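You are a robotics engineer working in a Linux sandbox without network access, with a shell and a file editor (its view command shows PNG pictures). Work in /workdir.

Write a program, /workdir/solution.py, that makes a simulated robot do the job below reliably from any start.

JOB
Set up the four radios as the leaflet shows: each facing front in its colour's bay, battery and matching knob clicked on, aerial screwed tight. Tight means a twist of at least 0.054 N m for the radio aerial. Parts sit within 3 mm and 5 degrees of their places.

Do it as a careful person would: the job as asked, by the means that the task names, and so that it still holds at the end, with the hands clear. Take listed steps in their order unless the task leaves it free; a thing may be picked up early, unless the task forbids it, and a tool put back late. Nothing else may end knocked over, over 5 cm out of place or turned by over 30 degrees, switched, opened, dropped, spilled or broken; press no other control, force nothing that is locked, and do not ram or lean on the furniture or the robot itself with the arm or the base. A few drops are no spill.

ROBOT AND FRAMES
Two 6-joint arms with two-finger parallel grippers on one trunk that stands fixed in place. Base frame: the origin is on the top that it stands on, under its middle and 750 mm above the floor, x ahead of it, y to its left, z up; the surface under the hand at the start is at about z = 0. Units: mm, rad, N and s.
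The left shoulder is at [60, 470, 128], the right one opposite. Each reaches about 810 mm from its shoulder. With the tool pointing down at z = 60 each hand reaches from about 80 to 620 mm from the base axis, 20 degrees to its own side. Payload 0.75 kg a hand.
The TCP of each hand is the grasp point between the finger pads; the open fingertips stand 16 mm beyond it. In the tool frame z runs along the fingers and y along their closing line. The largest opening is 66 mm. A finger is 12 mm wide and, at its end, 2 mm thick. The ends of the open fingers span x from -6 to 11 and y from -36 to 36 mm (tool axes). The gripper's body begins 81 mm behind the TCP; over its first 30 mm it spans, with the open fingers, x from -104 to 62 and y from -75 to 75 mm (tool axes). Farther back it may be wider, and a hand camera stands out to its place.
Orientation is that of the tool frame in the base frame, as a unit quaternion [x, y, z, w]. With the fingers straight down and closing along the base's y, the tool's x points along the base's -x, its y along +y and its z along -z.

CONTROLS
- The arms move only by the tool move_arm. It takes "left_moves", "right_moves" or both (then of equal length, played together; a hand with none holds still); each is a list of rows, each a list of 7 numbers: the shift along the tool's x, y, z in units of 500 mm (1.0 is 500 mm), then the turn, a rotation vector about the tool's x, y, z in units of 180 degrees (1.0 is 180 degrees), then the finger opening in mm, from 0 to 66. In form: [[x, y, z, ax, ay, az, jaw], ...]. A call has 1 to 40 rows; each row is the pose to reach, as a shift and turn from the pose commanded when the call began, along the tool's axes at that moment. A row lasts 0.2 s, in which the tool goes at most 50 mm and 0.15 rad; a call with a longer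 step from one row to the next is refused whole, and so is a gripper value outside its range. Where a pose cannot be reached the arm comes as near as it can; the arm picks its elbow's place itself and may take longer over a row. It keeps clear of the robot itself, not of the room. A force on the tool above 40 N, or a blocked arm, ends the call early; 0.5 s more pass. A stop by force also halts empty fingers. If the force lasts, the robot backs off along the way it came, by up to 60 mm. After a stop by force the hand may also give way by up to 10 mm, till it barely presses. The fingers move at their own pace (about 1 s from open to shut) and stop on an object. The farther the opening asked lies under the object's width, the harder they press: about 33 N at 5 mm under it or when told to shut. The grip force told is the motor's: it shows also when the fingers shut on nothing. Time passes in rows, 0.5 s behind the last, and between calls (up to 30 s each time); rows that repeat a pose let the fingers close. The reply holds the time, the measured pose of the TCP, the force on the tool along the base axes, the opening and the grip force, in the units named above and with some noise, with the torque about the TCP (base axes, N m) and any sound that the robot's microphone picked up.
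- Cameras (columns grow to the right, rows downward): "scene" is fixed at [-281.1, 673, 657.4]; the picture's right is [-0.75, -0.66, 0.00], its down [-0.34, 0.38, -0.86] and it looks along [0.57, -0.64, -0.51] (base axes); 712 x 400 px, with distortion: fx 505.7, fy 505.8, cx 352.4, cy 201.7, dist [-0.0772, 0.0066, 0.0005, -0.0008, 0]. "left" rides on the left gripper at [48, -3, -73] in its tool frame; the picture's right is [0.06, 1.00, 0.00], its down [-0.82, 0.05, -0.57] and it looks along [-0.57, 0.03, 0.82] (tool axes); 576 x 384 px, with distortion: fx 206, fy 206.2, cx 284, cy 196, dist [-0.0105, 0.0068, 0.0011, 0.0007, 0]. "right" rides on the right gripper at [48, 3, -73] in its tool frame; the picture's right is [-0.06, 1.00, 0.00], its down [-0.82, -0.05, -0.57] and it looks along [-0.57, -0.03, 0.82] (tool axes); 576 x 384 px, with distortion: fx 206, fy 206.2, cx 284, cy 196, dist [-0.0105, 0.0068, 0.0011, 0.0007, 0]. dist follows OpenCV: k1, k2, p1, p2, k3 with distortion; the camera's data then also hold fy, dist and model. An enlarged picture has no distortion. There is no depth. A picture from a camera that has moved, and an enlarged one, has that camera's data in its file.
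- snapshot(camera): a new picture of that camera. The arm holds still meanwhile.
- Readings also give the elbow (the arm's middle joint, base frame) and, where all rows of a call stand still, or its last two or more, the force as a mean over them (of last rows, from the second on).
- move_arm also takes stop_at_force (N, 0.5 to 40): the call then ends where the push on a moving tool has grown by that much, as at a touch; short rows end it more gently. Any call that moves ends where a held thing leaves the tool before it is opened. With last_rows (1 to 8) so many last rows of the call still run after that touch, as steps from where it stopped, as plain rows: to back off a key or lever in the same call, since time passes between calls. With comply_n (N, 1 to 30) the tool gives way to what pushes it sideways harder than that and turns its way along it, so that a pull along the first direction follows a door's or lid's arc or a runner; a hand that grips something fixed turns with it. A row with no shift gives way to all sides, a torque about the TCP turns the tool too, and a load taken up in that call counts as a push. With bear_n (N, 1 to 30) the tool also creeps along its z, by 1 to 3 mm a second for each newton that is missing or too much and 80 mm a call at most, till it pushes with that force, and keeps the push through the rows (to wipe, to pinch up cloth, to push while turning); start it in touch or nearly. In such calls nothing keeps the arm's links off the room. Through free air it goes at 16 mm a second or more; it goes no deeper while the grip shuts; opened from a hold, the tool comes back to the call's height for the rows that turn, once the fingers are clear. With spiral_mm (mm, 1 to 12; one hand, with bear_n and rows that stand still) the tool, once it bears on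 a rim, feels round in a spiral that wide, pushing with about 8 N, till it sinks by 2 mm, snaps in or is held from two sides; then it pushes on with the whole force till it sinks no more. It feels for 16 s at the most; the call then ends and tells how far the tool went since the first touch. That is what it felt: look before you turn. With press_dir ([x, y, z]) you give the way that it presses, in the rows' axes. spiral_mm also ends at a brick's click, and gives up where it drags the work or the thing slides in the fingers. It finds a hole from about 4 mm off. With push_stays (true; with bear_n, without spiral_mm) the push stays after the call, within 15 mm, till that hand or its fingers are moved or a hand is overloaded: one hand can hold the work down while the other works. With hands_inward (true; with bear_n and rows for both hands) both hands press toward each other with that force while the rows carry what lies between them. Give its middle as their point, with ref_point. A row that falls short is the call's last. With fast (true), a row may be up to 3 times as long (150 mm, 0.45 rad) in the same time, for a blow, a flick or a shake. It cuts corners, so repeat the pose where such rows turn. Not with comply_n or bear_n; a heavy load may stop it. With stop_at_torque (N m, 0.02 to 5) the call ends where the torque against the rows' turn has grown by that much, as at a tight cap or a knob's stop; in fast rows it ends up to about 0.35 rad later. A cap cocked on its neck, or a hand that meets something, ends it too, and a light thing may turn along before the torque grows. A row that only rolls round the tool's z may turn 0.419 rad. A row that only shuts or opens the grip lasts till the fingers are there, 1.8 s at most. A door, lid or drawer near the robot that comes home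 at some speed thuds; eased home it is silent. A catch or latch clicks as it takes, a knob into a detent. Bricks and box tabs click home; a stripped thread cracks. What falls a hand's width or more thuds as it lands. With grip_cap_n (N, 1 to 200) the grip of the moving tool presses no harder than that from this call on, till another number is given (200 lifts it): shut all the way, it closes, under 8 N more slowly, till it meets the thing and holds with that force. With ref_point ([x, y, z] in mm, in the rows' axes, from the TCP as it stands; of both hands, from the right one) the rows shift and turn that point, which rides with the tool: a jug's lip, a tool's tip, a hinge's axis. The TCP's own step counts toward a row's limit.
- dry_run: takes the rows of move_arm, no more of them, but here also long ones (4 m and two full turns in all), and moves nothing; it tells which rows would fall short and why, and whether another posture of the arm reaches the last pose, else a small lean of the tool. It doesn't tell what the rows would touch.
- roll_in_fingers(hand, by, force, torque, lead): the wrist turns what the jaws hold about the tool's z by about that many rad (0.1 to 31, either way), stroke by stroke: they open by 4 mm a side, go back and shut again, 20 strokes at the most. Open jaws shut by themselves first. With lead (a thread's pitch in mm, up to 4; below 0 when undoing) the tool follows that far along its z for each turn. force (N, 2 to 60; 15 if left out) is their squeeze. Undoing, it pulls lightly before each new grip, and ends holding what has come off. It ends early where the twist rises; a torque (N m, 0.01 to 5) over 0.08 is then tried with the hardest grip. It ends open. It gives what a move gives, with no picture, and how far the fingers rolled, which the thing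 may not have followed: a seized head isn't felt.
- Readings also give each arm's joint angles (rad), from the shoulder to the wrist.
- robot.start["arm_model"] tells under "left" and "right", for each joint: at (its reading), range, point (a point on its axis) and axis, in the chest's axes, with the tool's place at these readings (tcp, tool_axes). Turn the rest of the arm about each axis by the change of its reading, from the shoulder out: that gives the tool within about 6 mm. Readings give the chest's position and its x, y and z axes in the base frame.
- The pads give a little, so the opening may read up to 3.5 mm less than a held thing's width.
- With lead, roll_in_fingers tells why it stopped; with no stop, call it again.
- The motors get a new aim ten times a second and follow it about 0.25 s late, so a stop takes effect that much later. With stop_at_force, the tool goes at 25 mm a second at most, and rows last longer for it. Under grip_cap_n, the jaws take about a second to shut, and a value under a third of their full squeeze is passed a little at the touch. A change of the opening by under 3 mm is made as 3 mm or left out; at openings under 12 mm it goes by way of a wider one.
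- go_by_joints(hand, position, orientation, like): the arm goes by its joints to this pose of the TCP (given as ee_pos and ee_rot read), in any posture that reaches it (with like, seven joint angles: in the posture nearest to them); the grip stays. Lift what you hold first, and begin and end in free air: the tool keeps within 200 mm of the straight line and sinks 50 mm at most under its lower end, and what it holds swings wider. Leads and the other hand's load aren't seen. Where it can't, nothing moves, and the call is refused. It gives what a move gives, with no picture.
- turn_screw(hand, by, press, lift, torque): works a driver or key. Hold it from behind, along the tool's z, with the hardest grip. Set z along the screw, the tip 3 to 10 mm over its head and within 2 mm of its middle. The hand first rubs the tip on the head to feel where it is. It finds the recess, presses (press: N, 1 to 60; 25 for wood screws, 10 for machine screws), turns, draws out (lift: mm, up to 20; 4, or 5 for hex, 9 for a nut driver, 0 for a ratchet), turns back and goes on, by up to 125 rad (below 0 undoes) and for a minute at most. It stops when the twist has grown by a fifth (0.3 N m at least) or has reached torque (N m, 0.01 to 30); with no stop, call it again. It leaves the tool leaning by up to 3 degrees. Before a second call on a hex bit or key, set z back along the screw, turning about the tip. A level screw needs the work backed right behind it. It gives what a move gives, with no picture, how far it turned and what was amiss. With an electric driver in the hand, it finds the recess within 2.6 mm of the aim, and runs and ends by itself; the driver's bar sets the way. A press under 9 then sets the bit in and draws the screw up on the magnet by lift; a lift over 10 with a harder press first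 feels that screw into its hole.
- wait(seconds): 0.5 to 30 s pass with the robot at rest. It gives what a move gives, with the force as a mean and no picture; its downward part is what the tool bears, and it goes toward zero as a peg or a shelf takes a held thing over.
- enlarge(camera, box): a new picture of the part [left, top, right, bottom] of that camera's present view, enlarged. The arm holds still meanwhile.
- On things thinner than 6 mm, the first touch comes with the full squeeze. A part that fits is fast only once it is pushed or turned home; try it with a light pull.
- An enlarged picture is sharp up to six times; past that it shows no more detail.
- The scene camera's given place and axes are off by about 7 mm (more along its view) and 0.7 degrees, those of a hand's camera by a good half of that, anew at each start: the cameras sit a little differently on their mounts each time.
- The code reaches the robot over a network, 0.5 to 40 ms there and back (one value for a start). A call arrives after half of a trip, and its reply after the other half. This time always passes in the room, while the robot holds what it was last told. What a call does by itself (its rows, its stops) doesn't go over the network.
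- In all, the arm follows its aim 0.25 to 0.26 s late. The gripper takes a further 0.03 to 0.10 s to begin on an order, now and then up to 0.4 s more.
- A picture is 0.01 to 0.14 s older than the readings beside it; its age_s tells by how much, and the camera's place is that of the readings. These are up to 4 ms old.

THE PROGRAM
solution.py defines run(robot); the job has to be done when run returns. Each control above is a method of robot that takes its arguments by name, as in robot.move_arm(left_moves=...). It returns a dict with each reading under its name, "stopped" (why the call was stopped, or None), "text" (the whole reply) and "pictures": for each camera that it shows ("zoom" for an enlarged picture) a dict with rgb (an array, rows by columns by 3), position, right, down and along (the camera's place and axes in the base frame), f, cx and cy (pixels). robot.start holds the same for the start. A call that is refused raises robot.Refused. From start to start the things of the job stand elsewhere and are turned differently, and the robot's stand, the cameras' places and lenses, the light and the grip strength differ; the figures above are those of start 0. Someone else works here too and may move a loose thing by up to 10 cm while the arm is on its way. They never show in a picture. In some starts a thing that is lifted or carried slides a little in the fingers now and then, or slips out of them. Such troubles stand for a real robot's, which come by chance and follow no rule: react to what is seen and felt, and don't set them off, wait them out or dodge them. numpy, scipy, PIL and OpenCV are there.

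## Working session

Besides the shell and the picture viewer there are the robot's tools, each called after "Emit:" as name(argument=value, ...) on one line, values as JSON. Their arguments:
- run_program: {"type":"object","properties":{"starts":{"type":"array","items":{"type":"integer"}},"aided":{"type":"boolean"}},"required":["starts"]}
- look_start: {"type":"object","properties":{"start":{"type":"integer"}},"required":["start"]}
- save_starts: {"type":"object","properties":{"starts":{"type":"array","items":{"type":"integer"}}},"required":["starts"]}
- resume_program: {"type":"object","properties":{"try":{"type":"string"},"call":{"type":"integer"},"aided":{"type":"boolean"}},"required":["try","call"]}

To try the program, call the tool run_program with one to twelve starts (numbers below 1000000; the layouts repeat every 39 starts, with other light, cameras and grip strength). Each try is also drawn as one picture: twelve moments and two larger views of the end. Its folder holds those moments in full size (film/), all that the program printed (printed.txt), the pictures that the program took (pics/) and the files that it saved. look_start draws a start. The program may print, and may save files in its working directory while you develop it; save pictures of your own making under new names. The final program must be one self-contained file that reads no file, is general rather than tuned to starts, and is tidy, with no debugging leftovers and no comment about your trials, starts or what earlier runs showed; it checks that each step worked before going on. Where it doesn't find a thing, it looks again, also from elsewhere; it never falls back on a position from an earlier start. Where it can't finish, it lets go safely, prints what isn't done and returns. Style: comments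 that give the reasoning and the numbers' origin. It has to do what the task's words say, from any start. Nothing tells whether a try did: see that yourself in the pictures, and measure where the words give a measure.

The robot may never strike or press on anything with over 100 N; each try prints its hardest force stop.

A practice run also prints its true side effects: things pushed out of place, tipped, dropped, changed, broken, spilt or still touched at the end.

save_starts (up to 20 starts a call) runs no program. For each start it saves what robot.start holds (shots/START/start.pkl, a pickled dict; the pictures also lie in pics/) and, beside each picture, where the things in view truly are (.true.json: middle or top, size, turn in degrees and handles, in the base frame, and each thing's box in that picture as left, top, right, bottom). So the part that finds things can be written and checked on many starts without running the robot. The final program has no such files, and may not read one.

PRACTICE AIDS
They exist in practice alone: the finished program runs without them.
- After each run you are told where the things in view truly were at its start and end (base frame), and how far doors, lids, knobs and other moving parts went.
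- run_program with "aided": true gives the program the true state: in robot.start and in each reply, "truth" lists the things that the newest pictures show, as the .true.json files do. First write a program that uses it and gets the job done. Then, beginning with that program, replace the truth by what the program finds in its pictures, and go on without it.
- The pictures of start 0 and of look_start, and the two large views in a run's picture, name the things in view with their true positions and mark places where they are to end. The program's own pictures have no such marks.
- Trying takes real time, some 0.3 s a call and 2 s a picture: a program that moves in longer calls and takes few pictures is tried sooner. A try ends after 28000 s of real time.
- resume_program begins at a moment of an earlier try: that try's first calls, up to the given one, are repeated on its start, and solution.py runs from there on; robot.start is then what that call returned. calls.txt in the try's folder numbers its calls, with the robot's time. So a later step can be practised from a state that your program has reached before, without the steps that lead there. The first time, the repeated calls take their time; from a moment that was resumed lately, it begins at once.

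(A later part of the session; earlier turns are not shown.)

```bash
cd /workdir; wc -l src/*.py solution.py; cat dev/x16.py; cat dev/hook.py; cat dev/build.sh
```

```text
   109 src/a_base.py
   337 src/b_arm.py
   184 src/c_shapes.py
   511 src/d_vision.py
  1009 src/e_job.py
  2263 solution.py
  4413 total
_CASES={'048_start158':626,'048_start165':1149,'048_start163':1786,'047_start135':712}
def run(robot):
    x=robot.start['left_joint angles']
    for name,call in _CASES.items():
        log=_pk.load(open(f'/workdir/dev/j_{name}.pkl','rb'))
        if abs(log-robot.start['time_s'])<3: break
    job=restore(robot,name,call)
    try:
        if name=='047_start135':
            p=part_named('yellow knob');p.home=None;job.find(p)
        for k in dict(a=('battery',),b=('aerial',),c=('knob',))[{'158':'a','165':'b','163':'b','135':'c'}[name[-3:]]]:
            prs=job.pairs(k);prs.sort(key=lambda pc:-tilt_of(pc[0].T))
            job.attempt(*prs[0]);print(prs[0][0],prs[0][0].is_done)
    except Exception: L(_tb.format_exc());print(_tb.format_exc().strip().split('\n')[-1])
    finally: _save()

# ---- DEV HOOK
import sys, pickle as _pk, traceback as _tb
np.set_printoptions(suppress=True,linewidth=200,precision=1)
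_LOG=open('log.txt','w')
def L(*a): _LOG.write(f'[{len(REC.log)}] '+' '.join(str(x) for x in a)+'\n');_LOG.flush()
class _Rec:
    def __init__(s,robot): s._r=robot;s.start=robot.start;s.Refused=robot.Refused;s.log=[]
    def __getattr__(s,n):
        f=getattr(s._r,n)
        def g(**k):
            STATES[len(s.log)]=_state()
            r=f(**k);s.log.append((n,k,r))
            odd=[l for l in r.get('text','').split('\n') if n not in('snapshot','enlarge','dry_run') and not l.startswith(('left_','right_','chest','time_s','left joints','right joints','stops so'))]
            if odd: L('  !!',n,odd)
            return r
        return g
SEEN={};NOTES=[];STATES={};JOB=None
def _state():
    if JOB is None: return None
    P=JOB.parts;ix=lambda p:P.index(p) if p in P else None
    return _pk.dumps(dict(arms=[{k:(ix(v) if k=='held' else v) for k,v in a.__dict__.items() if k not in('robot','chain','reply','mount_misfit')} for a in JOB.arms],
      parts=[{k:(ix(v) if k=='home' else v) for k,v in p.__dict__.items() if k not in('shape','tried')} for p in P],active=None if JOB.active is None else JOB.arms.index(JOB.active)))
_SH=lambda n:globals()[n.upper()]
def restore(robot,run_name,call):
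    global REC,JOB
    st,states=_pk.load(open(f'/workdir/runs/{run_name}/states.pkl','rb'));S=_pk.loads(states[call])
    REC=_Rec(robot);REC.start=st;REC.log=[('none',{},{})]*call;JOB=Job(REC);JOB.working=1
    JOB.parts=[Part(p['name'],_SH(p['name'])) for p in S['parts']]
    for p,d in zip(JOB.parts,S['parts']):
        p.__dict__.update(d);p.home=None if d['home'] is None else JOB.parts[d['home']]
    JOB.charger=JOB.parts[0];JOB.fixtures+=[Part('holders',SOCKETS,T=b.T) for b in JOB.parts if b.name=='board']
    for p in JOB.parts: p.is_done=p.is_done or (p.home is not None and 'is_done' not in S['parts'][0])
    for a,d in zip(JOB.arms,S['arms']):
        a.__dict__.update(d);a.held=None if d['held'] is None else JOB.parts[d['held']]
    JOB.active=None if S['active'] is None else JOB.arms[S['active']]
    return JOB
def part_named(n): return [p for p in JOB.parts if str(p)==n][0]
def _save():
    _pk.dump((REC.start,REC.log,NOTES),open('rec.pkl','wb'));_pk.dump((REC.start,STATES),open('states.pkl','wb'))
def _tw(T): v=to_twist(T);return np.r_[v[:3],v[3:]/DEG]
def _wrap(cls,name,after):
    f=getattr(cls,name)
    def g(s,*a,**k):
        r=f(s,*a,**k);after(s,r,*a,**k);return r
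    setattr(cls,name,g)
def _v(s,r,arm,pic): s.idx=len(REC.log)-1
_wrap(View,'__init__',_v)
def _s(s,r,view,part,guess,doubt,others=(),*a,**k):
    if hasattr(JOB,'working') and not sys._getframe(2).f_code.co_name=='<genexpr>':
        NOTES.append(dict(idx=view.idx,side=view.arm.side,cal=view.arm.cal.copy(),white=view.arm.white,q=view.q,width=view.width,name=part.name,colour=part.colour,buried=part.buried,T=s.T,guess=guess,doubt=doubt,support=s.support,held=part.in_hand is not None,
          others=[(o.name,o.colour,o.T.copy(),None if o.in_hand is None else o.in_hand.copy()) for o in others if o is not part]))
        L('    sight',len(NOTES)-1,part,'held' if part.in_hand is not None else '',f'sup {s.support:.2f} n {s.count}','d',_tw(inverse(view.tool@part.in_hand if part.in_hand is not None else part.T)@s.T) if part.T is not None else '')
_wrap(Sighting,'__init__',_s)
_wrap(Arm,'glide',lambda s,r,goal,*a,**k:L('    glide',s.miss(goal)[:3],s.miss(goal)[3:]/DEG,s.force))
_wrap(Arm,'press',lambda s,r,d,*a,**k:L('     press',d,k,'tip',apply(s.tool,s.tip()),'F',s.force,'w',s.width,'t',s.reply['time_s']))
_wrap(Arm,'roll',lambda s,r,a,*b,**k:L('     roll',round(a,2),'->',round(r,2),'F',s.force,'Tq',s.reply[s.side+'_wrist_torque'][2],'w',s.width,'g',s.reply[s.side+'_grasp_force']) if a>0 else 0)
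_push=Arm.push
def _p(s,g,*b):
    i=len(REC.log);_push(s,g,*b);F=np.array([r[s.side+'_wrist_force'] for _,_,r in REC.log[i:]])
    L('     push',s.miss(g)[:3],s.miss(g)[3:]/DEG,'steps',len(F),'Fmax %.0f lat %.0f'%(F[:,2].max(),np.hypot(F[:,0],F[:,1]).max()),'F',s.force,s.clicked)
Arm.push=_p
_wrap(Job,'pick',lambda s,r,arm,part,*a:L('  picked',r,arm.side,part,'w',arm.width,None if part.in_hand is None else part.in_hand[:3,3]))
_wrap(Job,'survey_board',lambda s,r,arm,*a:L('survey',arm.side,arm.cal[:6]/DEG,arm.cal[6:9],arm.cal[9:12]/DEG,arm.cal[12:15],[(str(p),p.T[:2,3],round(yaw_of(p.T)/DEG)) for p in s.parts]))
def _co(s,r,arm,part,carrier):
    if part.in_hand is not None: L('   rel',_tw(inverse(s.seat_of(part,carrier))@arm.tool@part.in_hand)[:5])
_wrap(Job,'check_carrier',_co)
_wrap(Job,'centre_on',lambda s,r,arm,part:L('     centred',apply(inverse(arm.tool),apply(part.T,20*Z))))
_wrap(Job,'find',lambda s,r,part:L('  FOUND AGAIN',part,part.middle,'tilt %.0f yaw %.0f'%(tilt_of(part.T)/DEG,yaw_of(part.T)/DEG),'buried',part.buried))
_wrap(Job,'plan_turn',lambda s,r,part:L('  TURN',part,r[0].arm.side,'merit %.1f'%r[0].merit,'open',r[0].opening,'pick z',(part.T@r[0].grasp)[:3,2]*10,'x up %.2f'%(part.T@r[0].grasp)[2,0],'goal',r[1][:3,3],'tilt %.0f'%(tilt_of(r[1])/DEG),'z',(r[1]@r[0].grasp)[:3,2]*10))
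_id=identify
def identify(*a):
    JOB.__dict__.pop('working',0);r=_id(*a);JOB.working=1;L('  IDENT',len(a[0]),'views merit %.2f'%r[0],*(() if r[1] is None else (apply(r[1],a[1].shape.middle),'tilt %.0f'%(tilt_of(r[1])/DEG))));return r
_ti=Trouble.__init__
def _tinit(s,*a): Exception.__init__(s,*a);L('  MISHAP',a[0],sys._getframe(1).f_code.co_name,sys._getframe(2).f_code.co_name)
Trouble.__init__=_tinit
_wrap(Arm,'land',lambda s,r,goal:L('     landed',s.miss(goal)[:3],s.miss(goal)[3:]/DEG,'F',s.force))
_wrap(Arm,'may_go',lambda s,r,goal,o:0 if r else L('     not allowed',goal[:3,3],goal[:3,2]*10))
_inst=Job.install
def _install(s,part,carrier,*a):
    s.working=1;L('install',part,carrier);_inst(s,part,carrier,*a);L('  done',part,_tw(inverse(s.seat_of(part,carrier))@part.T))
Job.install=_install
def run(robot):
    global REC,JOB
    REC=_Rec(robot);JOB=Job(REC)
    try: JOB.run()
    except Exception: L(_tb.format_exc());print(_tb.format_exc().strip().split('\n')[-1])
    finally: _save()
def experiment(run_name,call):
    def deco(f):
        def run(robot):
            job=restore(robot,run_name,call)
            try: f(job,job.active)
            except Exception: L(_tb.format_exc());print(_tb.format_exc().strip().split('\n')[-1])
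            finally: _save()
        globals()['run']=run
    return deco
_wrap(Job,'approach',lambda s,r,arm,part,T,o:L('    approach jaw',arm.jaw,'lift %.0f'%(arm.tool[2,3]-T[2,3])) if arm.jaw<66 or arm.tool[2,3]-T[2,3]>12 else 0)
#!/bin/bash
cd /workdir; cat src/*.py "$@" > solution.py; python -m py_compile solution.py && wc -l solution.py
```

```bash
cd /workdir; sed -n 1,330p src/e_job.py
```

```text
# ---------------------------------------------------------------- the job

class Fit:
    """How a kind of part is held and where it belongs on the part that carries it."""

    def __init__(self, centre, off_axis, closing, width, opening, seat, entry, sunk):
        self.centre = np.array(centre, float)   # where the TCP goes, in the part's frame
        self.off_axis = off_axis                # that point's place along the tool's x
        self.closing = closing                  # tool yaws that put the pads on its faces; None if round
        self.width, self.opening = width, opening
        self.seat = seat
        self.entry = entry                      # height over the seat at which it first meets its carrier
        self.sunk = sunk                        # and below which it stands by itself and may be let go

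    def grasp(self, yaw):
        return hand_down(self.centre, yaw) @ shift(x=-self.off_axis)

    def fills(self, opening):
        """Is this what shut fingers read on the part? The pads give by up to 3.5 mm."""
        return self.width - 5 < opening < self.width + 2


FITS = {
    # By the tower's front and back, clear of the button on its side.
    'radio': Fit((0, TOWER_Y, 88), PAD_X, (0, math.pi), 21.5, 36, None, CHARGER_TOP - BAY_FLOOR, 3),
    # By its narrow sides, which stay free when it is home.
    'battery': Fit((0, 0, 88), PAD_X, (math.pi / 2, -math.pi / 2), 52, 63, shift(0, 12.0, 6.0), 36, 20),
    # The fingertips end 3.5 mm over its foot.
    'knob': Fit((0, 0, 19.5), PAD_X, None, 16.5, 28, shift(*SHAFT, TOWER_TOP), SHAFT_TOP - TOWER_TOP, 4.5),
    # Near the wrist's axis, for rolling, and with the fingertips higher than the knob beside it.
    'aerial': Fit((0, 0, 36), 1.0, None, 14, 26, shift(*STUD, TOWER_TOP), STUD_TOP - TOWER_TOP, 6.0),
}
# Where a part that does not stand may be taken, best first, and its width there: a flat one across x or across y.
GRIPS = {
    'radio': ([((0, TOWER_Y, 88), 48), ((0, 0, 28), 56)], [((0, TOWER_Y, 88), 21.5)]),
    'battery': ([((0, 0, 78), 52), ((0, 0, 48), 52), ((0, -2, 14), 48)], [((0, 0, 78), 17), ((0, 0, 48), 17)]),
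    'knob': [((0, 0, 11), 16.5)],
    'aerial': [((0, 0, 22), 14), ((0, 0, 46), 10.5), ((0, 0, 7), 14)],
}
SNAP_FITS = ('battery', 'knob')
TIGHTEN = 0.08          # N m: well over the 0.054 asked for, and under the 0.14 at which the fingers slip
THREAD = 6 * math.pi    # the aerial seats after three turns
SLACK = 12.0            # beyond STRETCH, a lean of up to 3 degrees still reaches
LEANS = 7 * DEG         # a part that is tilted farther is not taken from straight above

# The hand behind its fingers, in the tool frame: the rail, the camera, the block opposite it, the wrist.
HAND = np.array([(x, y, z) for x in (-24, 0, 24) for y in np.linspace(-75, 75, 11) for z in (-81, -111)]
                + [(x, y, z) for x, z in ((36, -76), (50, -65), (63, -79)) for y in (-12, 12)]
                + [(x, y, z) for x, z in ((-58, -108), (-80, -106), (-104, -105), (-108, -130)) for y in (-24, 0, 24)]
                + [(x, y, z) for x in (-35, 35) for y in (-35, 35) for z in (-150, -190, -230)], float)


def finger_points(opening):
    corners = finger_corners(opening)
    finger = np.concatenate([corners[:4] + f * (corners[4:] - corners[:4]) for f in np.linspace(0, 1, 9)])
    return np.r_[finger, finger * (1, -1, 1)]


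def is_among(arm, T, known, within):
    """Is this arm's tool pose T in a list of arms and poses, to within so many rad and 12 mm?"""
    return any(arm is other and np.all(np.abs(T - U)[:3] < (within, within, within, 12)) for other, U in known)


class Hold:
    """A way to take a part that does not stand: grasp is the tool's pose in the part's frame."""

    def __init__(self, arm, grasp, width, opening, gap=0.0, merit=0.0):
        self.arm, self.grasp, self.width, self.opening = arm, grasp, width, opening
        self.gap, self.merit = gap, merit


class Job:
    def __init__(self, robot):
        self.robot = robot
        self.arms = [Arm(robot, 'right'), Arm(robot, 'left')]
        self.charger = Part('charger', CHARGER)
        self.parts = []         # everything whose place is known
        self.fixtures = [Part('feet', FEET, T=np.eye(4)), Part('mast', MAST, T=pose(turn(-19 * DEG * Y), 100 * Z)),
                         Part('leaflet', LEAFLET, T=pose(turn(30 * DEG * Y), TABLE[1, 0] * X))]
        self.active = None      # the one arm that may be away from its resting place

    # ---- looking

    def snapshot(self, arm):
        return View(arm, self.robot.snapshot(camera=arm.side)['pictures'][arm.side])

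    def enlarge(self, arm, box):
        return View(arm, self.robot.enlarge(camera=arm.side, box=[int(v) for v in box])['pictures']['zoom'])

    def zoom(self, arm, points, margin):
        """An enlarged picture that takes in these points and margin mm around them."""
        lens = self.robot.start['pictures'][arm.side]
        size = np.array(lens['rgb'].shape[1::-1])
        seen = apply(inverse(arm.tool @ arm.eye()), points)
        depth = np.maximum(seen[:, 2:], 20)
        pixels = (lens['cx'], lens['cy']) + lens['f'] * seen[:, :2] / depth
        low, high = (pixels - lens['f'] * margin / depth).min(0), (pixels + lens['f'] * margin / depth).max(0)
        half = size / 2 * np.clip(np.max((high - low) / size), 1 / 6, 1)
        middle = np.clip((low + high) / 2, half, size - half)
        return self.enlarge(arm, np.r_[middle - half, middle + half])

    def view_pose(self, arm, target, distance, yaw, pitch=0.0, roll=0.0):
        """Tool pose that puts target into the band of the picture above the fingers."""
        R = hand_down(target, yaw)[:3, :3] @ turn((roll, pitch, 0))
        sight = turn(-6 * DEG * Y) @ Z
        return pose(R, target - R @ (arm.mount[:3, 3] + distance * sight))

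    def look_from(self, arm, T):
        self.travel(arm, T)
        return self.snapshot(arm)

    def check_standing(self, arm, part):
        """Measures a part from where the hand is now. False if it is not about where it was."""
        view = self.zoom(arm, apply(part.T, part.shape.edges[:, :3]), 12)
        yaws = (0,) if part.shape.is_round else (0, -5, 5, -10, 10)
        score, T = max((scan([view], part, part.T @ upright(0, 0, 0, yaw * DEG), lattice(12, 1), self.parts)
                        for yaw in yaws), key=lambda hit: hit[0])
        sighting = Sighting(view, part, T, spread(3, 1.2, 0.3, 4), self.parts)
        # Of a fitted part, which cannot have gone far, a strip may be all that shows. Grey on the grey
        # table scores 0.58 at best.
        if sighting.support < 0.6 or (score < (0.35 if part.tint == 'grey' else 0.45) and part.home is None):
            return False
        part.T = sighting.T
        return True

    def check_charger(self, arm, x):
        """Measures the charger around the place x on its long axis."""
        view = self.snapshot(arm)
        sighting = Sighting(view, self.charger, self.charger.T, spread(3, 1.2, 0.3, 1), self.parts, (4, 3, 2, 1, 1))
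        if sighting.support < 0.55:
            return False
        view = self.zoom(arm, apply(sighting.T, [(x + dx, y, CHARGER_TOP) for dx in (-60, 60) for y in (-50, 50)]), 5)
        close = Sighting(view, self.charger, sighting.T, spread(1, 0.7, 0.2, 0.3), self.parts, (1.5, 1, 0.7, 0.7))
        self.charger.T = close.T if close.support > 0.55 else sighting.T
        return True

    def check_held(self, arm, least=0.4):
        """Measures how the part sits in the fingers. It can only have slid or swung between the pads."""
        part = arm.held
        if arm.width < 5:
            raise self.dropped(arm)
        # One picture tells a knob's distance only to 2 mm, so its height is mostly kept.
        doubt = spread(2, 0.3, 0.7, 3) if part.name == 'knob' else spread(2, 2, 3, 3)
        swings = (0,) if part.name == 'knob' else (0, -7, 7, -14, 14)
        moves = [pose(turn(swing * DEG * Y), (0, 0, slide)) for swing in swings for slide in range(-6, 28, 3)]
        for _ in range(3):
            view = self.zoom(arm, apply(arm.tool @ part.in_hand, part.shape.edges[:, :3]), 6)
            best = kept = Sighting(view, part, view.tool @ part.in_hand, doubt, self.parts)

            def merit(sighting):
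                """A pose far from the last has to fit much better, and must not show less of the part:
                with half of it hidden, many fit a little."""
                far = np.linalg.norm(sighting.T[:3, 3] - kept.T[:3, 3]) > 4
                return sighting.support * min(1, sighting.count / (0.7 * kept.count + 1)) - (0.25 if far else 0.05)

            if kept.support < (0.9 if part.name == 'aerial' else 0.75):
                other = max((Sighting(view, part, view.tool @ move @ part.in_hand, doubt, self.parts)
                             for move in moves + [shift(x=-2.5), shift(x=2.5)]), key=merit)
                best = other if merit(other) > kept.support else kept
            part.in_hand = inverse(view.tool) @ best.T
            if best is kept:
                break
        if best.support < least:
            raise Lost(part, 'to be made out in the fingers')

    def dropped(self, arm):
        part = arm.held
        self.hand_off(arm)
        return Lost(part, 'in the fingers any more')

    # ---- survey

    def survey_charger(self, arm):
        """Finds the charger and calibrates the arm on it. Gives the sightings."""
        sightings = []

        def sight(view):
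            guess = charger_from_labels(view)
            if guess is None and len(sightings) >= 3:
                guess = self.charger.T
            if guess is not None:
                sighting = Sighting(view, self.charger, guess, spread(10, 10, 4, 4), reaches=(5, 4, 3, 2, 1, 1))
                if sighting.support > 0.6:
                    sightings.append(sighting)
                    if self.charger.T is None:
                        self.charger.T = upright(*sighting.T[:2, 3], 0, yaw_of(sighting.T))
                        self.parts.append(self.charger)
                    calibrate(arm, sightings, [self.charger] if arm is self.arms[0] else [])

        for x, y, yaw in ((255, 150, 180), (170, 150, 180), (340, 150, 180), (250, 60, 90), (250, 60, -90)):
            view = self.look_from(arm, self.view_pose(arm, (x, arm.sign * y, CHARGER_TOP), 340, yaw * DEG))
            if arm.mount_misfit is None:
                fingers = []
                for opening in (24, 66):
                    arm.grip(opening)
                    fingers.append(self.enlarge(arm, (200, 100, 380, 220)))
                calibrate_mount(arm, fingers)
                view.update()
            sight(view)
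            if sightings:
                break
        else:
            raise Trouble('the charger was not found')
        # Views along it, from both sides, across it and leaning, so that every joint takes several angles.
        for along, distance, yaw, pitch, roll in ((40, 250, 0, 0, 0), (20, 270, 0, -18, 0), (20, 260, 0, 12, -15),
                                                  (80, 240, 90, 0, 0), (60, 240, 180, 0, 0), (30, 270, 180, 10, 15)):
            middle, axis = apply(self.charger.T, (0, -8, CHARGER_TOP)), self.charger.T[:3, 0]
            target = middle + along * axis * np.sign(axis @ (arm.chain.shoulder - middle))
            yaw = yaw_of(self.charger.T) + (90 + yaw) * DEG
            sight(self.look_from(arm, self.view_pose(arm, target, distance, yaw, pitch * DEG, roll * DEG)))
        if len(sightings) < 4:
            raise Trouble(f'the {arm.side} arm could not be calibrated')
        return sightings

    @staticmethod
    def room(points, things):
        """The least gap between the points and those of the things that are not in a hand."""
        return min((thing.shape.distance(apply(inverse(thing.T), points)).min()
                    for thing in things if thing.in_hand is None), default=math.inf)

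    def is_free(self, part, T, gap=4):
        """Could the part be at T without being inside another?"""
        axis = apply(T, np.outer(np.linspace(4, part.shape.height, 6), Z))
        return self.room(axis, [other for other in self.parts if other is not part and other.name != 'board']) > gap

    def level_at(self, points):
        """The height of the table, a board or the charger under each point."""
        points = np.atleast_2d(points)
        levels = np.zeros(len(points))
        for part in self.parts:
            if part.name in ('board', 'charger'):
                under = part.shape.distance(apply(inverse(part.T), np.c_[points[:, :2], levels * 0 + 4])) < 0
                levels[under] = part.shape.height
        return levels

    def on_board(self, views, part, board):
        """Free places on a board where the part may stand in these views, with their scores, best first."""
        spots = likely_spots(views, part, ground_grid(board.T[:2, 3], 135, BOARD_TOP), 8)
        spots = [spot for spot in spots if self.is_free(part, shift(*spot))][:5 if part.shape.is_round else 3]
        return [hit for hit in search(views, part, spots, self.parts) if self.is_free(part, hit[1])]

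    def in_holders(self, views, T):
        """The aerials and batteries that a board at T would hold, each with its best places."""
        found = []
        for x, (name, shape, offset) in itertools.product(RING_X, HOLDERS):
            part = Part(name, shape, T=T @ shift(x + offset[0], RING_Y + offset[1], BOARD_TOP))
            part.buried = HOLDER_HEIGHT
            if self.is_free(part, part.T):
                found.append((part, search(views, part, [part.T[:3, 3]], self.parts, [yaw_of(part.T) / DEG])))
        return found

    def survey_board(self, arm, sightings):
        """Finds the board on this arm's side and the parts on it, and calibrates the arm on them as well."""
        views, found, board = [], [], Part('board', BOARD)

        def add(part, hits):
            # A knob is so small that a corner of the radio of its colour scores up to 0.6 too.
            if hits and hits[0][0] > (0.72 if part.name == 'knob' else 0.45):
                part.T = hits[0][1]
                found.append(part)
                self.parts.append(part)

        for stations in (((215, 310, 180), (340, 310, 180), (290, 240, 90), (290, 380, 90)),
                         ((180, 220, 150), (380, 220, 210), (180, 400, 210), (380, 400, 150))):
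            views += [self.look_from(arm, self.view_pose(arm, (x, arm.sign * y, 40), 310, arm.sign * yaw * DEG))
                      for x, y, yaw in stations]
            if board.T is None:
                T = board_outline(views, (280, arm.sign * 310))
                if T is None:
                    continue
                board.T = max((T, T @ upright(0, 0, 0, math.pi)),
                              key=lambda T: sum(hits[0][0] for _, hits in self.in_holders(views, T)))
                self.parts.append(board)
                self.fixtures.append(Part('holders', SOCKETS, T=board.T))
            for part, hits in self.in_holders(views, board.T):
                add(part, hits)
            for part in self.missing():
                if part.colour:
                    add(part, self.on_board(views, part, board))
            for reaches in ((4, 3, 2, 1.5), (2, 1.5, 1)):
                more = [Sighting(view, part, part.T, spread(3, 2, 0.7, 3), self.parts, reaches)
                        for view in views for part in found]
                movable = found + ([self.charger] if arm is self.arms[0] else [])
                calibrate(arm, sightings + [s for s in more if s.support > 0.6], movable)
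            if len(found) >= 8:
                break

    def missing(self):
        """Those of the sixteen parts whose place is not known."""
        parts = []
        for name, shape in (('radio', RADIO), ('battery', BATTERY), ('knob', KNOB), ('aerial', AERIAL)):
            known = [part.colour for part in self.parts if part.name == name]
            if shape.tint is None:
                parts += [Part(name, shape, colour) for colour in COLOURS if colour not in known]
            else:
                parts += [Part(name, shape) for _ in COLOURS[len(known):]]
        return parts

    # ---- looking again

    def stations(self, target, distance, pitch):
        """Sends the nearer hand to look at target from four sides, as far as there is room for it."""
        arm = self.arms[int(target[1] > 0)]
        arm.jaw = 66.0 if arm.held is None else arm.jaw
        for bearing in (180, 90, 0, -90):
            poses = (self.view_pose(arm, target, distance, (bearing + aside) * DEG, (pitch - more) * DEG)
                     for more in (0, 15) for aside in (0, 25, -25))
            for T in poses:
                if arm.reaches(T) and self.clearance(T, 66) > 20 and self.is_allowed(arm, T, 66):
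                    self.travel(arm, T)
                    yield arm
                    break

    def likely_poses(self, views, part, middle):
        """Poses within 150 mm of middle in which the part may rest, at different places, best first."""
        step = 3 if part.name == 'knob' else 5
        maps, hits = [EdgeMap(view, part, self.parts, 0.6 * step) for view in views], []
        for tile in lattice(120, 60) + (*middle, 0):
            if np.any(np.abs(tile[:2] - np.clip(tile[:2], *TABLE)) > 10):
                continue
            if np.max(tint_map(views, part.tint, ground_grid(tile, 36, self.level_at(tile)[0]), [12 * Z])) < 0.3:
                continue
            slides = lattice(30, step)
            slides[:, 2] = self.level_at(tile + slides)
            slides = np.r_[slides, slides + HOLDER_HEIGHT * Z]
            for ring in attitudes(part):
                hits.append(max((sweep(maps, part, shift(*tile) @ T, slides) for T in ring), key=lambda hit: hit[0]))
        poses = []
        for score, T in sorted(hits, key=lambda hit: -hit[0]):
```

```bash
cd /workdir; sed -n 330,690p src/e_job.py
```

```text
        for score, T in sorted(hits, key=lambda hit: -hit[0]):
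            if score > 0.35 and all(np.linalg.norm(apply(T - other, part.shape.middle)) > 25 for other in poses):
                poses.append(T)
        return poses

    def find_charger(self):
        for x, y in ((255, 60), (255, -60)):
            for arm in self.stations(np.array([x, y, CHARGER_TOP]), 340, 0):
                view = self.snapshot(arm)
                guess = charger_from_labels(view)
                if guess is not None:
                    self.charger.T = upright(*guess[:2, 3], 0, yaw_of(guess))
                    self.settle(self.charger)
                    if self.check_charger(arm, 0):
                        return self.settle(self.charger)
        raise DeadEnd('the charger was not found again')

    def find(self, part):
        """Looks for a part that was moved or dropped: around its last place, then all over the table."""
        last = np.clip(part.middle[:2], *TABLE) if part.T is not None else np.array([280, 0])
        places = sorted(itertools.product((90, 300), (-350, -117, 117, 350)), key=lambda p: np.linalg.norm(p - last))

        def possible(T):
            return apply(T, np.concatenate(part.shape.hulls))[:, 2].min() > -5 and self.is_free(part, T, -3)

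        for x, y in [last] + places:
            views = [self.snapshot(arm) for arm in self.stations(np.array([max(x, 90), y, 30]), 310, 0)]
            poses = [T for T in self.likely_poses(views, part, (x, y)) if self.is_free(part, T, -6)] if views else []
            for T in poses[:3]:
                middle = apply(T, part.shape.middle)
                close = [self.zoom(arm, [middle], 30 + part.shape.height / 3) for arm in self.stations(middle, 240, -15)]
                if close:
                    merit, T = identify(close, part, middle, self.level_at(middle)[0], self.parts, possible)
                    if merit > 0.63:    # the part itself gets 0.7 or more, other things less than 0.6
                        return self.take_as(part, T)
        if part in self.parts:
            self.parts.remove(part)
        raise DeadEnd(f'the {part} was not found')

    def take_as(self, part, T):
        """Notes where a part was found. One that stands is on a level surface, or in a holder."""
        part.T, part.buried = T, 0.0
        if tilt_of(T) < LEANS:
            level = self.level_at(T[:3, 3])[0]
            part.T = upright(*T[:2, 3], level if T[2, 3] < level + 7 else T[2, 3], yaw_of(T))
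            if self.room(apply(part.T, [5 * Z]), self.fixtures) < -3:
                part.buried = HOLDER_HEIGHT

    # ---- moving about

    def raised(self, arm, T):
        """The tool pose T, or so much higher that the fingers and what they hold pass over everything."""
        tops = [apply(part.T, np.concatenate(part.shape.hulls))[:, 2].max() for part in self.parts if part.in_hand is None]
        safe = max(tops + [BOARD_TOP + RADIO.height]) + 22      # the tool may sag by 10 mm on the way
        points = [FINGERTIP * Z] if arm.held is None else apply(arm.held.in_hand, np.concatenate(arm.held.shape.hulls))
        return shift(z=max(0.0, safe - apply(T, points)[:, 2].min())) @ T

    @staticmethod
    def from_body(arm, point):
        """The level way to a point from the mast or the arm's own foot, whichever is nearer."""
        return min((point * (1, 1, 0), (point - arm.chain.shoulder) * (1, 1, 0)), key=np.linalg.norm)

    def is_allowed(self, arm, T, opening):
        """The robot stops a hand that nears its body; within 230 mm of that it is asked beforehand."""
        if min(np.linalg.norm(self.from_body(arm, apply(T, -back * Z))) for back in (0, WRIST)) > 230:
            return True
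        self.use(arm)
        return arm.may_go(T, opening)

    def move(self, arm, T, pace=35.0):
        for attempt in range(3):
            if attempt:
                # The robot has kept the hand off its body, and from there only lets it move away.
                away = unit(self.from_body(arm, apply(arm.tool, -90 * Z)))
                arm.move(shift(*15 * attempt * away + 8 * Z) @ arm.tool, 10)
            if arm.move(T, pace):
                return
            if arm.held is not None and 'left the tool' in arm.reply['text']:
                raise self.dropped(arm)
            if arm.reply['stopped']:
                break
            if np.linalg.norm(arm.miss(arm.leaned(T))[:3]) < 12:
                return
        raise Trouble(f'the {arm.side} arm was stopped on its way')

    def rise(self, arm):
        above = self.raised(arm, arm.tool)
        if above[2, 3] - arm.tool[2, 3] > 10:
            self.move(arm, above, 20)

    def rest(self, arm):
        T = hand_down((280, arm.sign * 430, 290), math.pi)
        self.rise(arm)
        # The program keeps the elbow 0.28 from straight, but it may find the arm so.
        if arm.q[2] < ELBOW_CRANK + 0.14:
            arm.swing(T)
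        self.move(arm, T)

    def use(self, arm):
        """Sends the other arm out of this one's way."""
        if self.active not in (None, arm):
            self.rest(self.active)
        self.active = arm

    def travel(self, arm, T):
        """Up, across over everything, and down to T."""
        self.use(arm)
        self.rise(arm)
        above = self.raised(arm, T)
        if arm.held is not None and above[2, 3] - arm.tool[2, 3] > 35:
            self.move(arm, shift(z=above[2, 3] - arm.tool[2, 3]) @ arm.tool, 20)    # room to swing it upright
        self.move(arm, above)
        if above[2, 3] - T[2, 3] > 1:
            self.move(arm, T, 20)

    def clearance(self, T, opening, part=None, level=0.0):
        """The least gap between the hand at T, or on its way down there, and the things around. The
        fingers may come near to the part and to the surface, at that level, on which it rests."""
        things = [thing for thing in self.parts + self.fixtures if thing is not part]
        fingers, hand = (np.concatenate([apply(T, points) + z * Z for z in (0, 25, 50)])
                         for points in (finger_points(opening), HAND))
        return min(self.room(fingers, [thing for thing in things if thing.shape.height > level + 3]),
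                   self.room(hand, things), hand[:, 2].min())

    def approach(self, arm, part, T, opening):
        """Travels to T, from where the part is measured. As far as there is room, the fingers are wide
        open, out of the picture; else they have the given opening, or stay higher."""
        for lift, jaw in itertools.product(range(0, 121, 15), (66, opening)):
            if self.clearance(shift(z=lift) @ T, jaw, part) > 8:
                break
        arm.jaw = float(jaw)
        self.travel(arm, shift(z=lift) @ T)

    def grasps(self, part, T, goal=None, slack=0.0):
        """The ways to hold the part at T and, without letting go, at goal: (merit, arm, tool pose in the
        part's frame). Room for the fingers counts most, then a bent arm and an unwound wrist."""
        fit, ways = FITS[part.name], []
        for arm, yaw in itertools.product(self.arms, fit.closing or np.arange(0, 360, 15) * DEG):
            grasp = fit.grasp(yaw)
            tools = [T @ grasp] + ([] if goal is None else [shift(z=5) @ goal @ grasp])
            far = max(arm.stretch(tool) for tool in tools)
            # A round part may arrive at any yaw.
            rolls = [abs(arm.roll_at(tool)) for tool in tools[:1 if part.shape.is_round else 2]]
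            if far > STRETCH + slack or max(rolls) > ROLL_LIMIT or is_among(arm, tools[0], part.tried, 0.3):
                continue
            gap = self.clearance(tools[0], fit.opening, part, T[2, 3])
            if gap > 2:
                # A battery's pocket shows only to a camera behind the radio.
                merit = min(gap, 12) - 0.5 * rolls[0] - far / 100 + 2 * (part.name == 'battery' and yaw > 0)
                ways.append((merit, arm, grasp))
        ways.sort(key=lambda way: -way[0])
        while T is part.T and ways and not self.is_allowed(ways[0][1], T @ ways[0][2], fit.opening):
            ways.pop(0)
        return ways

    # ---- taking and putting

    def seat_of(self, part, carrier):
        if part.name == 'radio':
            return carrier.T @ shift(BAY_X[COLOURS.index(part.colour)], BAY_Y, BAY_FLOOR)
        return carrier.T @ FITS[part.name].seat

    def pick(self, arm, part, grasp):
        """Takes the part a little way up. False if it slid in the fingers and was set back."""
        fit = FITS[part.name]
        over = part.shape.height - (fit.centre[2] - FINGERTIP)      # lifts the fingertips to its top
        part.tried.append((arm, part.T @ grasp))
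        self.approach(arm, part, shift(z=over + 22) @ part.T @ grasp, fit.opening)
        if not self.check_standing(arm, part):
            raise Lost(part)
        arm.grip(fit.opening)
        place = self.levelled(part.T)
        T = place @ grasp
        self.move(arm, shift(z=over + 8) @ T, 10)
        arm.nudge(arm.leaned(shift(z=over + 4) @ T))
        self.move(arm, shift(z=9) @ T, 10)
        arm.glide(T)
        arm.grip(0)
        if not fit.fills(arm.width):
            arm.grip(fit.opening)
            raise Lost(part)
        buried = part.buried
        depth = apply(inverse(arm.tool), part.T[:3, 3])[2]
        self.take_up(arm, part, grasp)
        # It is set back if little of it is left between the pads; into a holder only if it has not left that.
        if arm.tip()[2] > depth + (11 if buried else 6):
            self.set_down(arm, place, yaw_of(arm.tool))
            part.buried = buried
            return False
        return True

    @staticmethod
    def levelled(T):
        return upright(*T[:3, 3], yaw_of(T))

    def take_up(self, arm, part, grasp):
        """Lifts what the fingers have gripped, high enough to clear a holder, and makes sure that it is the
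        part. The pads centre that between them and square it up, but leave it free along their faces."""
        start = arm.tool
        off = to_twist(inverse(start) @ part.T @ grasp) * (1, 0, 1, 0, 1, 0)
        arm.held, part.in_hand, part.buried = part, from_twist(off) @ inverse(grasp), 0.0
        self.move(arm, shift(z=HOLDER_HEIGHT + 9) @ start, 6)
        try:
            self.check_held(arm)
        except Lost:
            if arm.held is not None:
                arm.land(start)
                self.hand_off(arm)
            raise
        part.tried.clear()

    @staticmethod
    def hand_off(arm):
        """From now on the held part counts as standing where it is."""
        part = arm.held
        part.T, part.in_hand, arm.held = arm.tool @ part.in_hand, None, None

    def withdraw(self, arm, top):
        arm.ease()
        arm.grip(min(66, max(arm.width + 14, 22)))
        self.move(arm, shift(z=top + 22 - apply(arm.tool, arm.tip())[2]) @ arm.tool, 10)
        arm.grip(66)

    def holding_at(self, arm, T, yaw=None):
        """The tool pose that puts the held part at T. A round part is turned to give the tool that yaw."""
        tool = T @ inverse(arm.held.in_hand)
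        if yaw is not None:
            tool = T @ upright(0, 0, 0, yaw - yaw_of(tool)) @ inverse(arm.held.in_hand)
        return tool

    def set_down(self, arm, T, yaw=None):
        part = arm.held
        arm.land(self.holding_at(arm, T, yaw))
        self.hand_off(arm)
        self.withdraw(arm, part.T[2, 3] + part.shape.height)
        part.T = shift(*(part.middle - apply(T, part.shape.middle))[:2]) @ T

    def put_aside(self, arm, T):
        part, yaw = arm.held, None
        if part.shape.is_round:
            yaw = yaw_of(T @ next(grasp for _, other, grasp in self.grasps(part, T, slack=SLACK) if other is arm))
        self.travel(arm, shift(z=22) @ self.holding_at(arm, T, yaw))
        self.check_held(arm)
        self.set_down(arm, T, yaw)

    # ---- parts that have fallen

    def holds(self, part, T, steep=False):
        """The ways to take a part that lies or leans at T, best first: across its level width, the
        fingers tilted along it. If steep, those from which it can be stood up, else laid down flat."""
        if part.shape.is_round:
            level = unit(np.cross(Z, T[2, :3])) if abs(T[2, 2]) < 0.95 else None
            acrosses = [level, -level] if level is not None else [turn(Z * a * DEG) @ X for a in range(0, 360, 45)]
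            places = GRIPS[part.name]
        else:
            axis = int(abs(T[2, 1]) < abs(T[2, 0]))
            acrosses, places = [np.eye(3)[axis], -np.eye(3)[axis]], GRIPS[part.name][axis]
        loose, found = [other for other in self.parts if other.tint and other is not part], []
        for across, tilt in itertools.product(acrosses, np.arange(-50, 51, 10) * DEG):
            along = turn(across * tilt) @ unit(T[2, :3] @ across * across - T[2, :3])
            if (-along[2] if steep else math.hypot(*along[:2])) < math.cos(51 * DEG):
                continue
            for (rank, (point, width)), depth in itertools.product(enumerate(places), (3, 7, 12)):
                grasp = pose(np.column_stack([np.cross(across, along), across, along]), point)
                grasp = grasp @ shift(-PAD_X, 0, depth - FINGERTIP)
                arms = [arm for arm in self.arms if arm.reaches(T @ grasp)]
                shut, ground = apply(T @ grasp, finger_points(width)), self.level_at(apply(T, point))[0]
                if not arms or (depth > 3 and shut[:, 2].min() < ground + 1):
                    continue
                # The fingers must not shut on a neighbour, nor the hand come down on the part itself.
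                if self.room(shut, loose) < 3 or part.shape.distance(apply(grasp, HAND)).min() < 10:
                    continue
                for opening in (width + 7, min(width + 14, 66)):
                    gap = self.clearance(T @ grasp, opening, part, ground)
                    # With the camera on the upper side, the part is seen better.
                    merit = min(gap, 10) + 0.25 * (depth + opening - width) + (T @ grasp)[2, 0] - 2 * rank
                    found += [Hold(arm, grasp, width, opening, gap, merit) for arm in arms]
        return sorted(found, key=lambda hold: -hold.merit)

    def usable(self, part, T, gap, steep=False):
        """Those holds, all different, that leave that gap, are allowed and were not tried before."""
        known = list(part.tried)
        for hold in self.holds(part, T, steep):
            if hold.gap > gap and not is_among(hold.arm, T @ hold.grasp, known, 0.1):
                known.append((hold.arm, T @ hold.grasp))
                if self.is_allowed(hold.arm, T @ hold.grasp, hold.opening):
                    yield hold

    def placing(self, part, hold, attitude):
        """Free places at which that hold can put the part down in that attitude."""
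        for (x, y), yaw in itertools.product(self.free_spots(part, hold.arm)[:30], range(0, 360, 30)):
            T = upright(x, y, 0, yaw * DEG) @ attitude
            if apply(T @ hold.grasp, finger_points(hold.opening))[:, 2].min() < -2:
                return      # the fingers would meet the table first
            if (hold.arm.reaches(T @ hold.grasp) and self.clearance(T @ hold.grasp, hold.opening, part) > 12
                    and self.room(apply(T, np.concatenate(part.shape.hulls)), self.others(part)) > 12
                    and self.is_allowed(hold.arm, T @ hold.grasp, hold.opening)):
                yield T

    def plan_turn(self, part):
        """A hold and a goal for a fallen part. The hand can tilt by 40 degrees one way and 50 the other,
        just enough to stand it up; where it lies too cramped for that, it is first laid in the open."""
        for hold in itertools.islice(self.usable(part, part.T, 5, steep=True), 8):
            for T in self.placing(part, hold, np.eye(4)):
                return hold, T
        for hold in itertools.islice(self.usable(part, part.T, -3), 8):
            for side in (90, -90):
                flat = part.shape.resting(turn(hold.grasp[:3, 1] * side * DEG))
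                elsewhere = (T for T in self.placing(part, hold, flat)
                             if np.linalg.norm(apply(T, part.shape.middle) - part.middle) > 30)
                for T in itertools.islice(elsewhere, 24):
                    if any(self.usable(part, T, 9, steep=True)):
                        return hold, T
        raise DeadEnd(f'the {part} lies where it cannot be taken')

    def turn_up(self, part):
        """Stands a fallen part up, or lays it where that can be done."""
        hold, goal = self.plan_turn(part)
        arm = hold.arm
        part.tried.append((arm, part.T @ hold.grasp))
        self.approach(arm, part, shift(z=45) @ part.T @ hold.grasp @ shift(z=-15), hold.opening)
        view = self.zoom(arm, apply(part.T, part.shape.edges[:, :3]), 15)
        _, T = sweep([EdgeMap(view, part, self.parts, 1.0)], part, part.T, lattice(13.5, 1.5))
        sighting = Sighting(view, part, T, spread(1.5, 1.5, 2, 2), self.parts, (3, 2, 1.2, 0.8, 0.5))
        if sighting.support < 0.5:
            raise Lost(part)
        part.T = sighting.T
        T = part.T @ hold.grasp
        arm.grip(hold.opening)
        self.move(arm, shift(z=50) @ T, 10)
        if part.shape.is_round and apply(T, finger_points(0))[:, 2].min() < self.level_at(part.middle)[0] + 4:
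            arm.land(T)     # the fingertips have to be on the ground to get below its middle
        else:
            arm.glide(T, touch=6)
        if arm.miss(T)[2] > -10:    # else a finger has come down on something
            arm.grip(0)
        if not hold.width - 6 < arm.width < hold.width + 3:
            self.withdraw(arm, part.middle[2] + 30)
            raise Lost(part)
        self.take_up(arm, part, hold.grasp)
        self.travel(arm, shift(z=22) @ self.holding_at(arm, goal))
        self.check_held(arm)
        self.move(arm, shift(z=14) @ self.holding_at(arm, goal), 8)
        self.set_down(arm, goal)

    # ---- fitting

    def check_carrier(self, arm, part, carrier):
        """Measures the place where the part belongs."""
        if carrier is self.charger or not self.check_standing(arm, carrier):
            # A radio that the held battery hides is taken to be where its bay is.
            if not self.check_charger(arm, BAY_X[COLOURS.index(carrier.colour or part.colour)]):
                raise Lost(self.charger)
            carrier = self.charger
        self.settle(carrier)

    def settle(self, carrier):
        """What is fitted to a part goes where that part goes."""
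        for part in self.parts:
            if part.home is carrier:
                part.T = self.seat_of(part, carrier)
```

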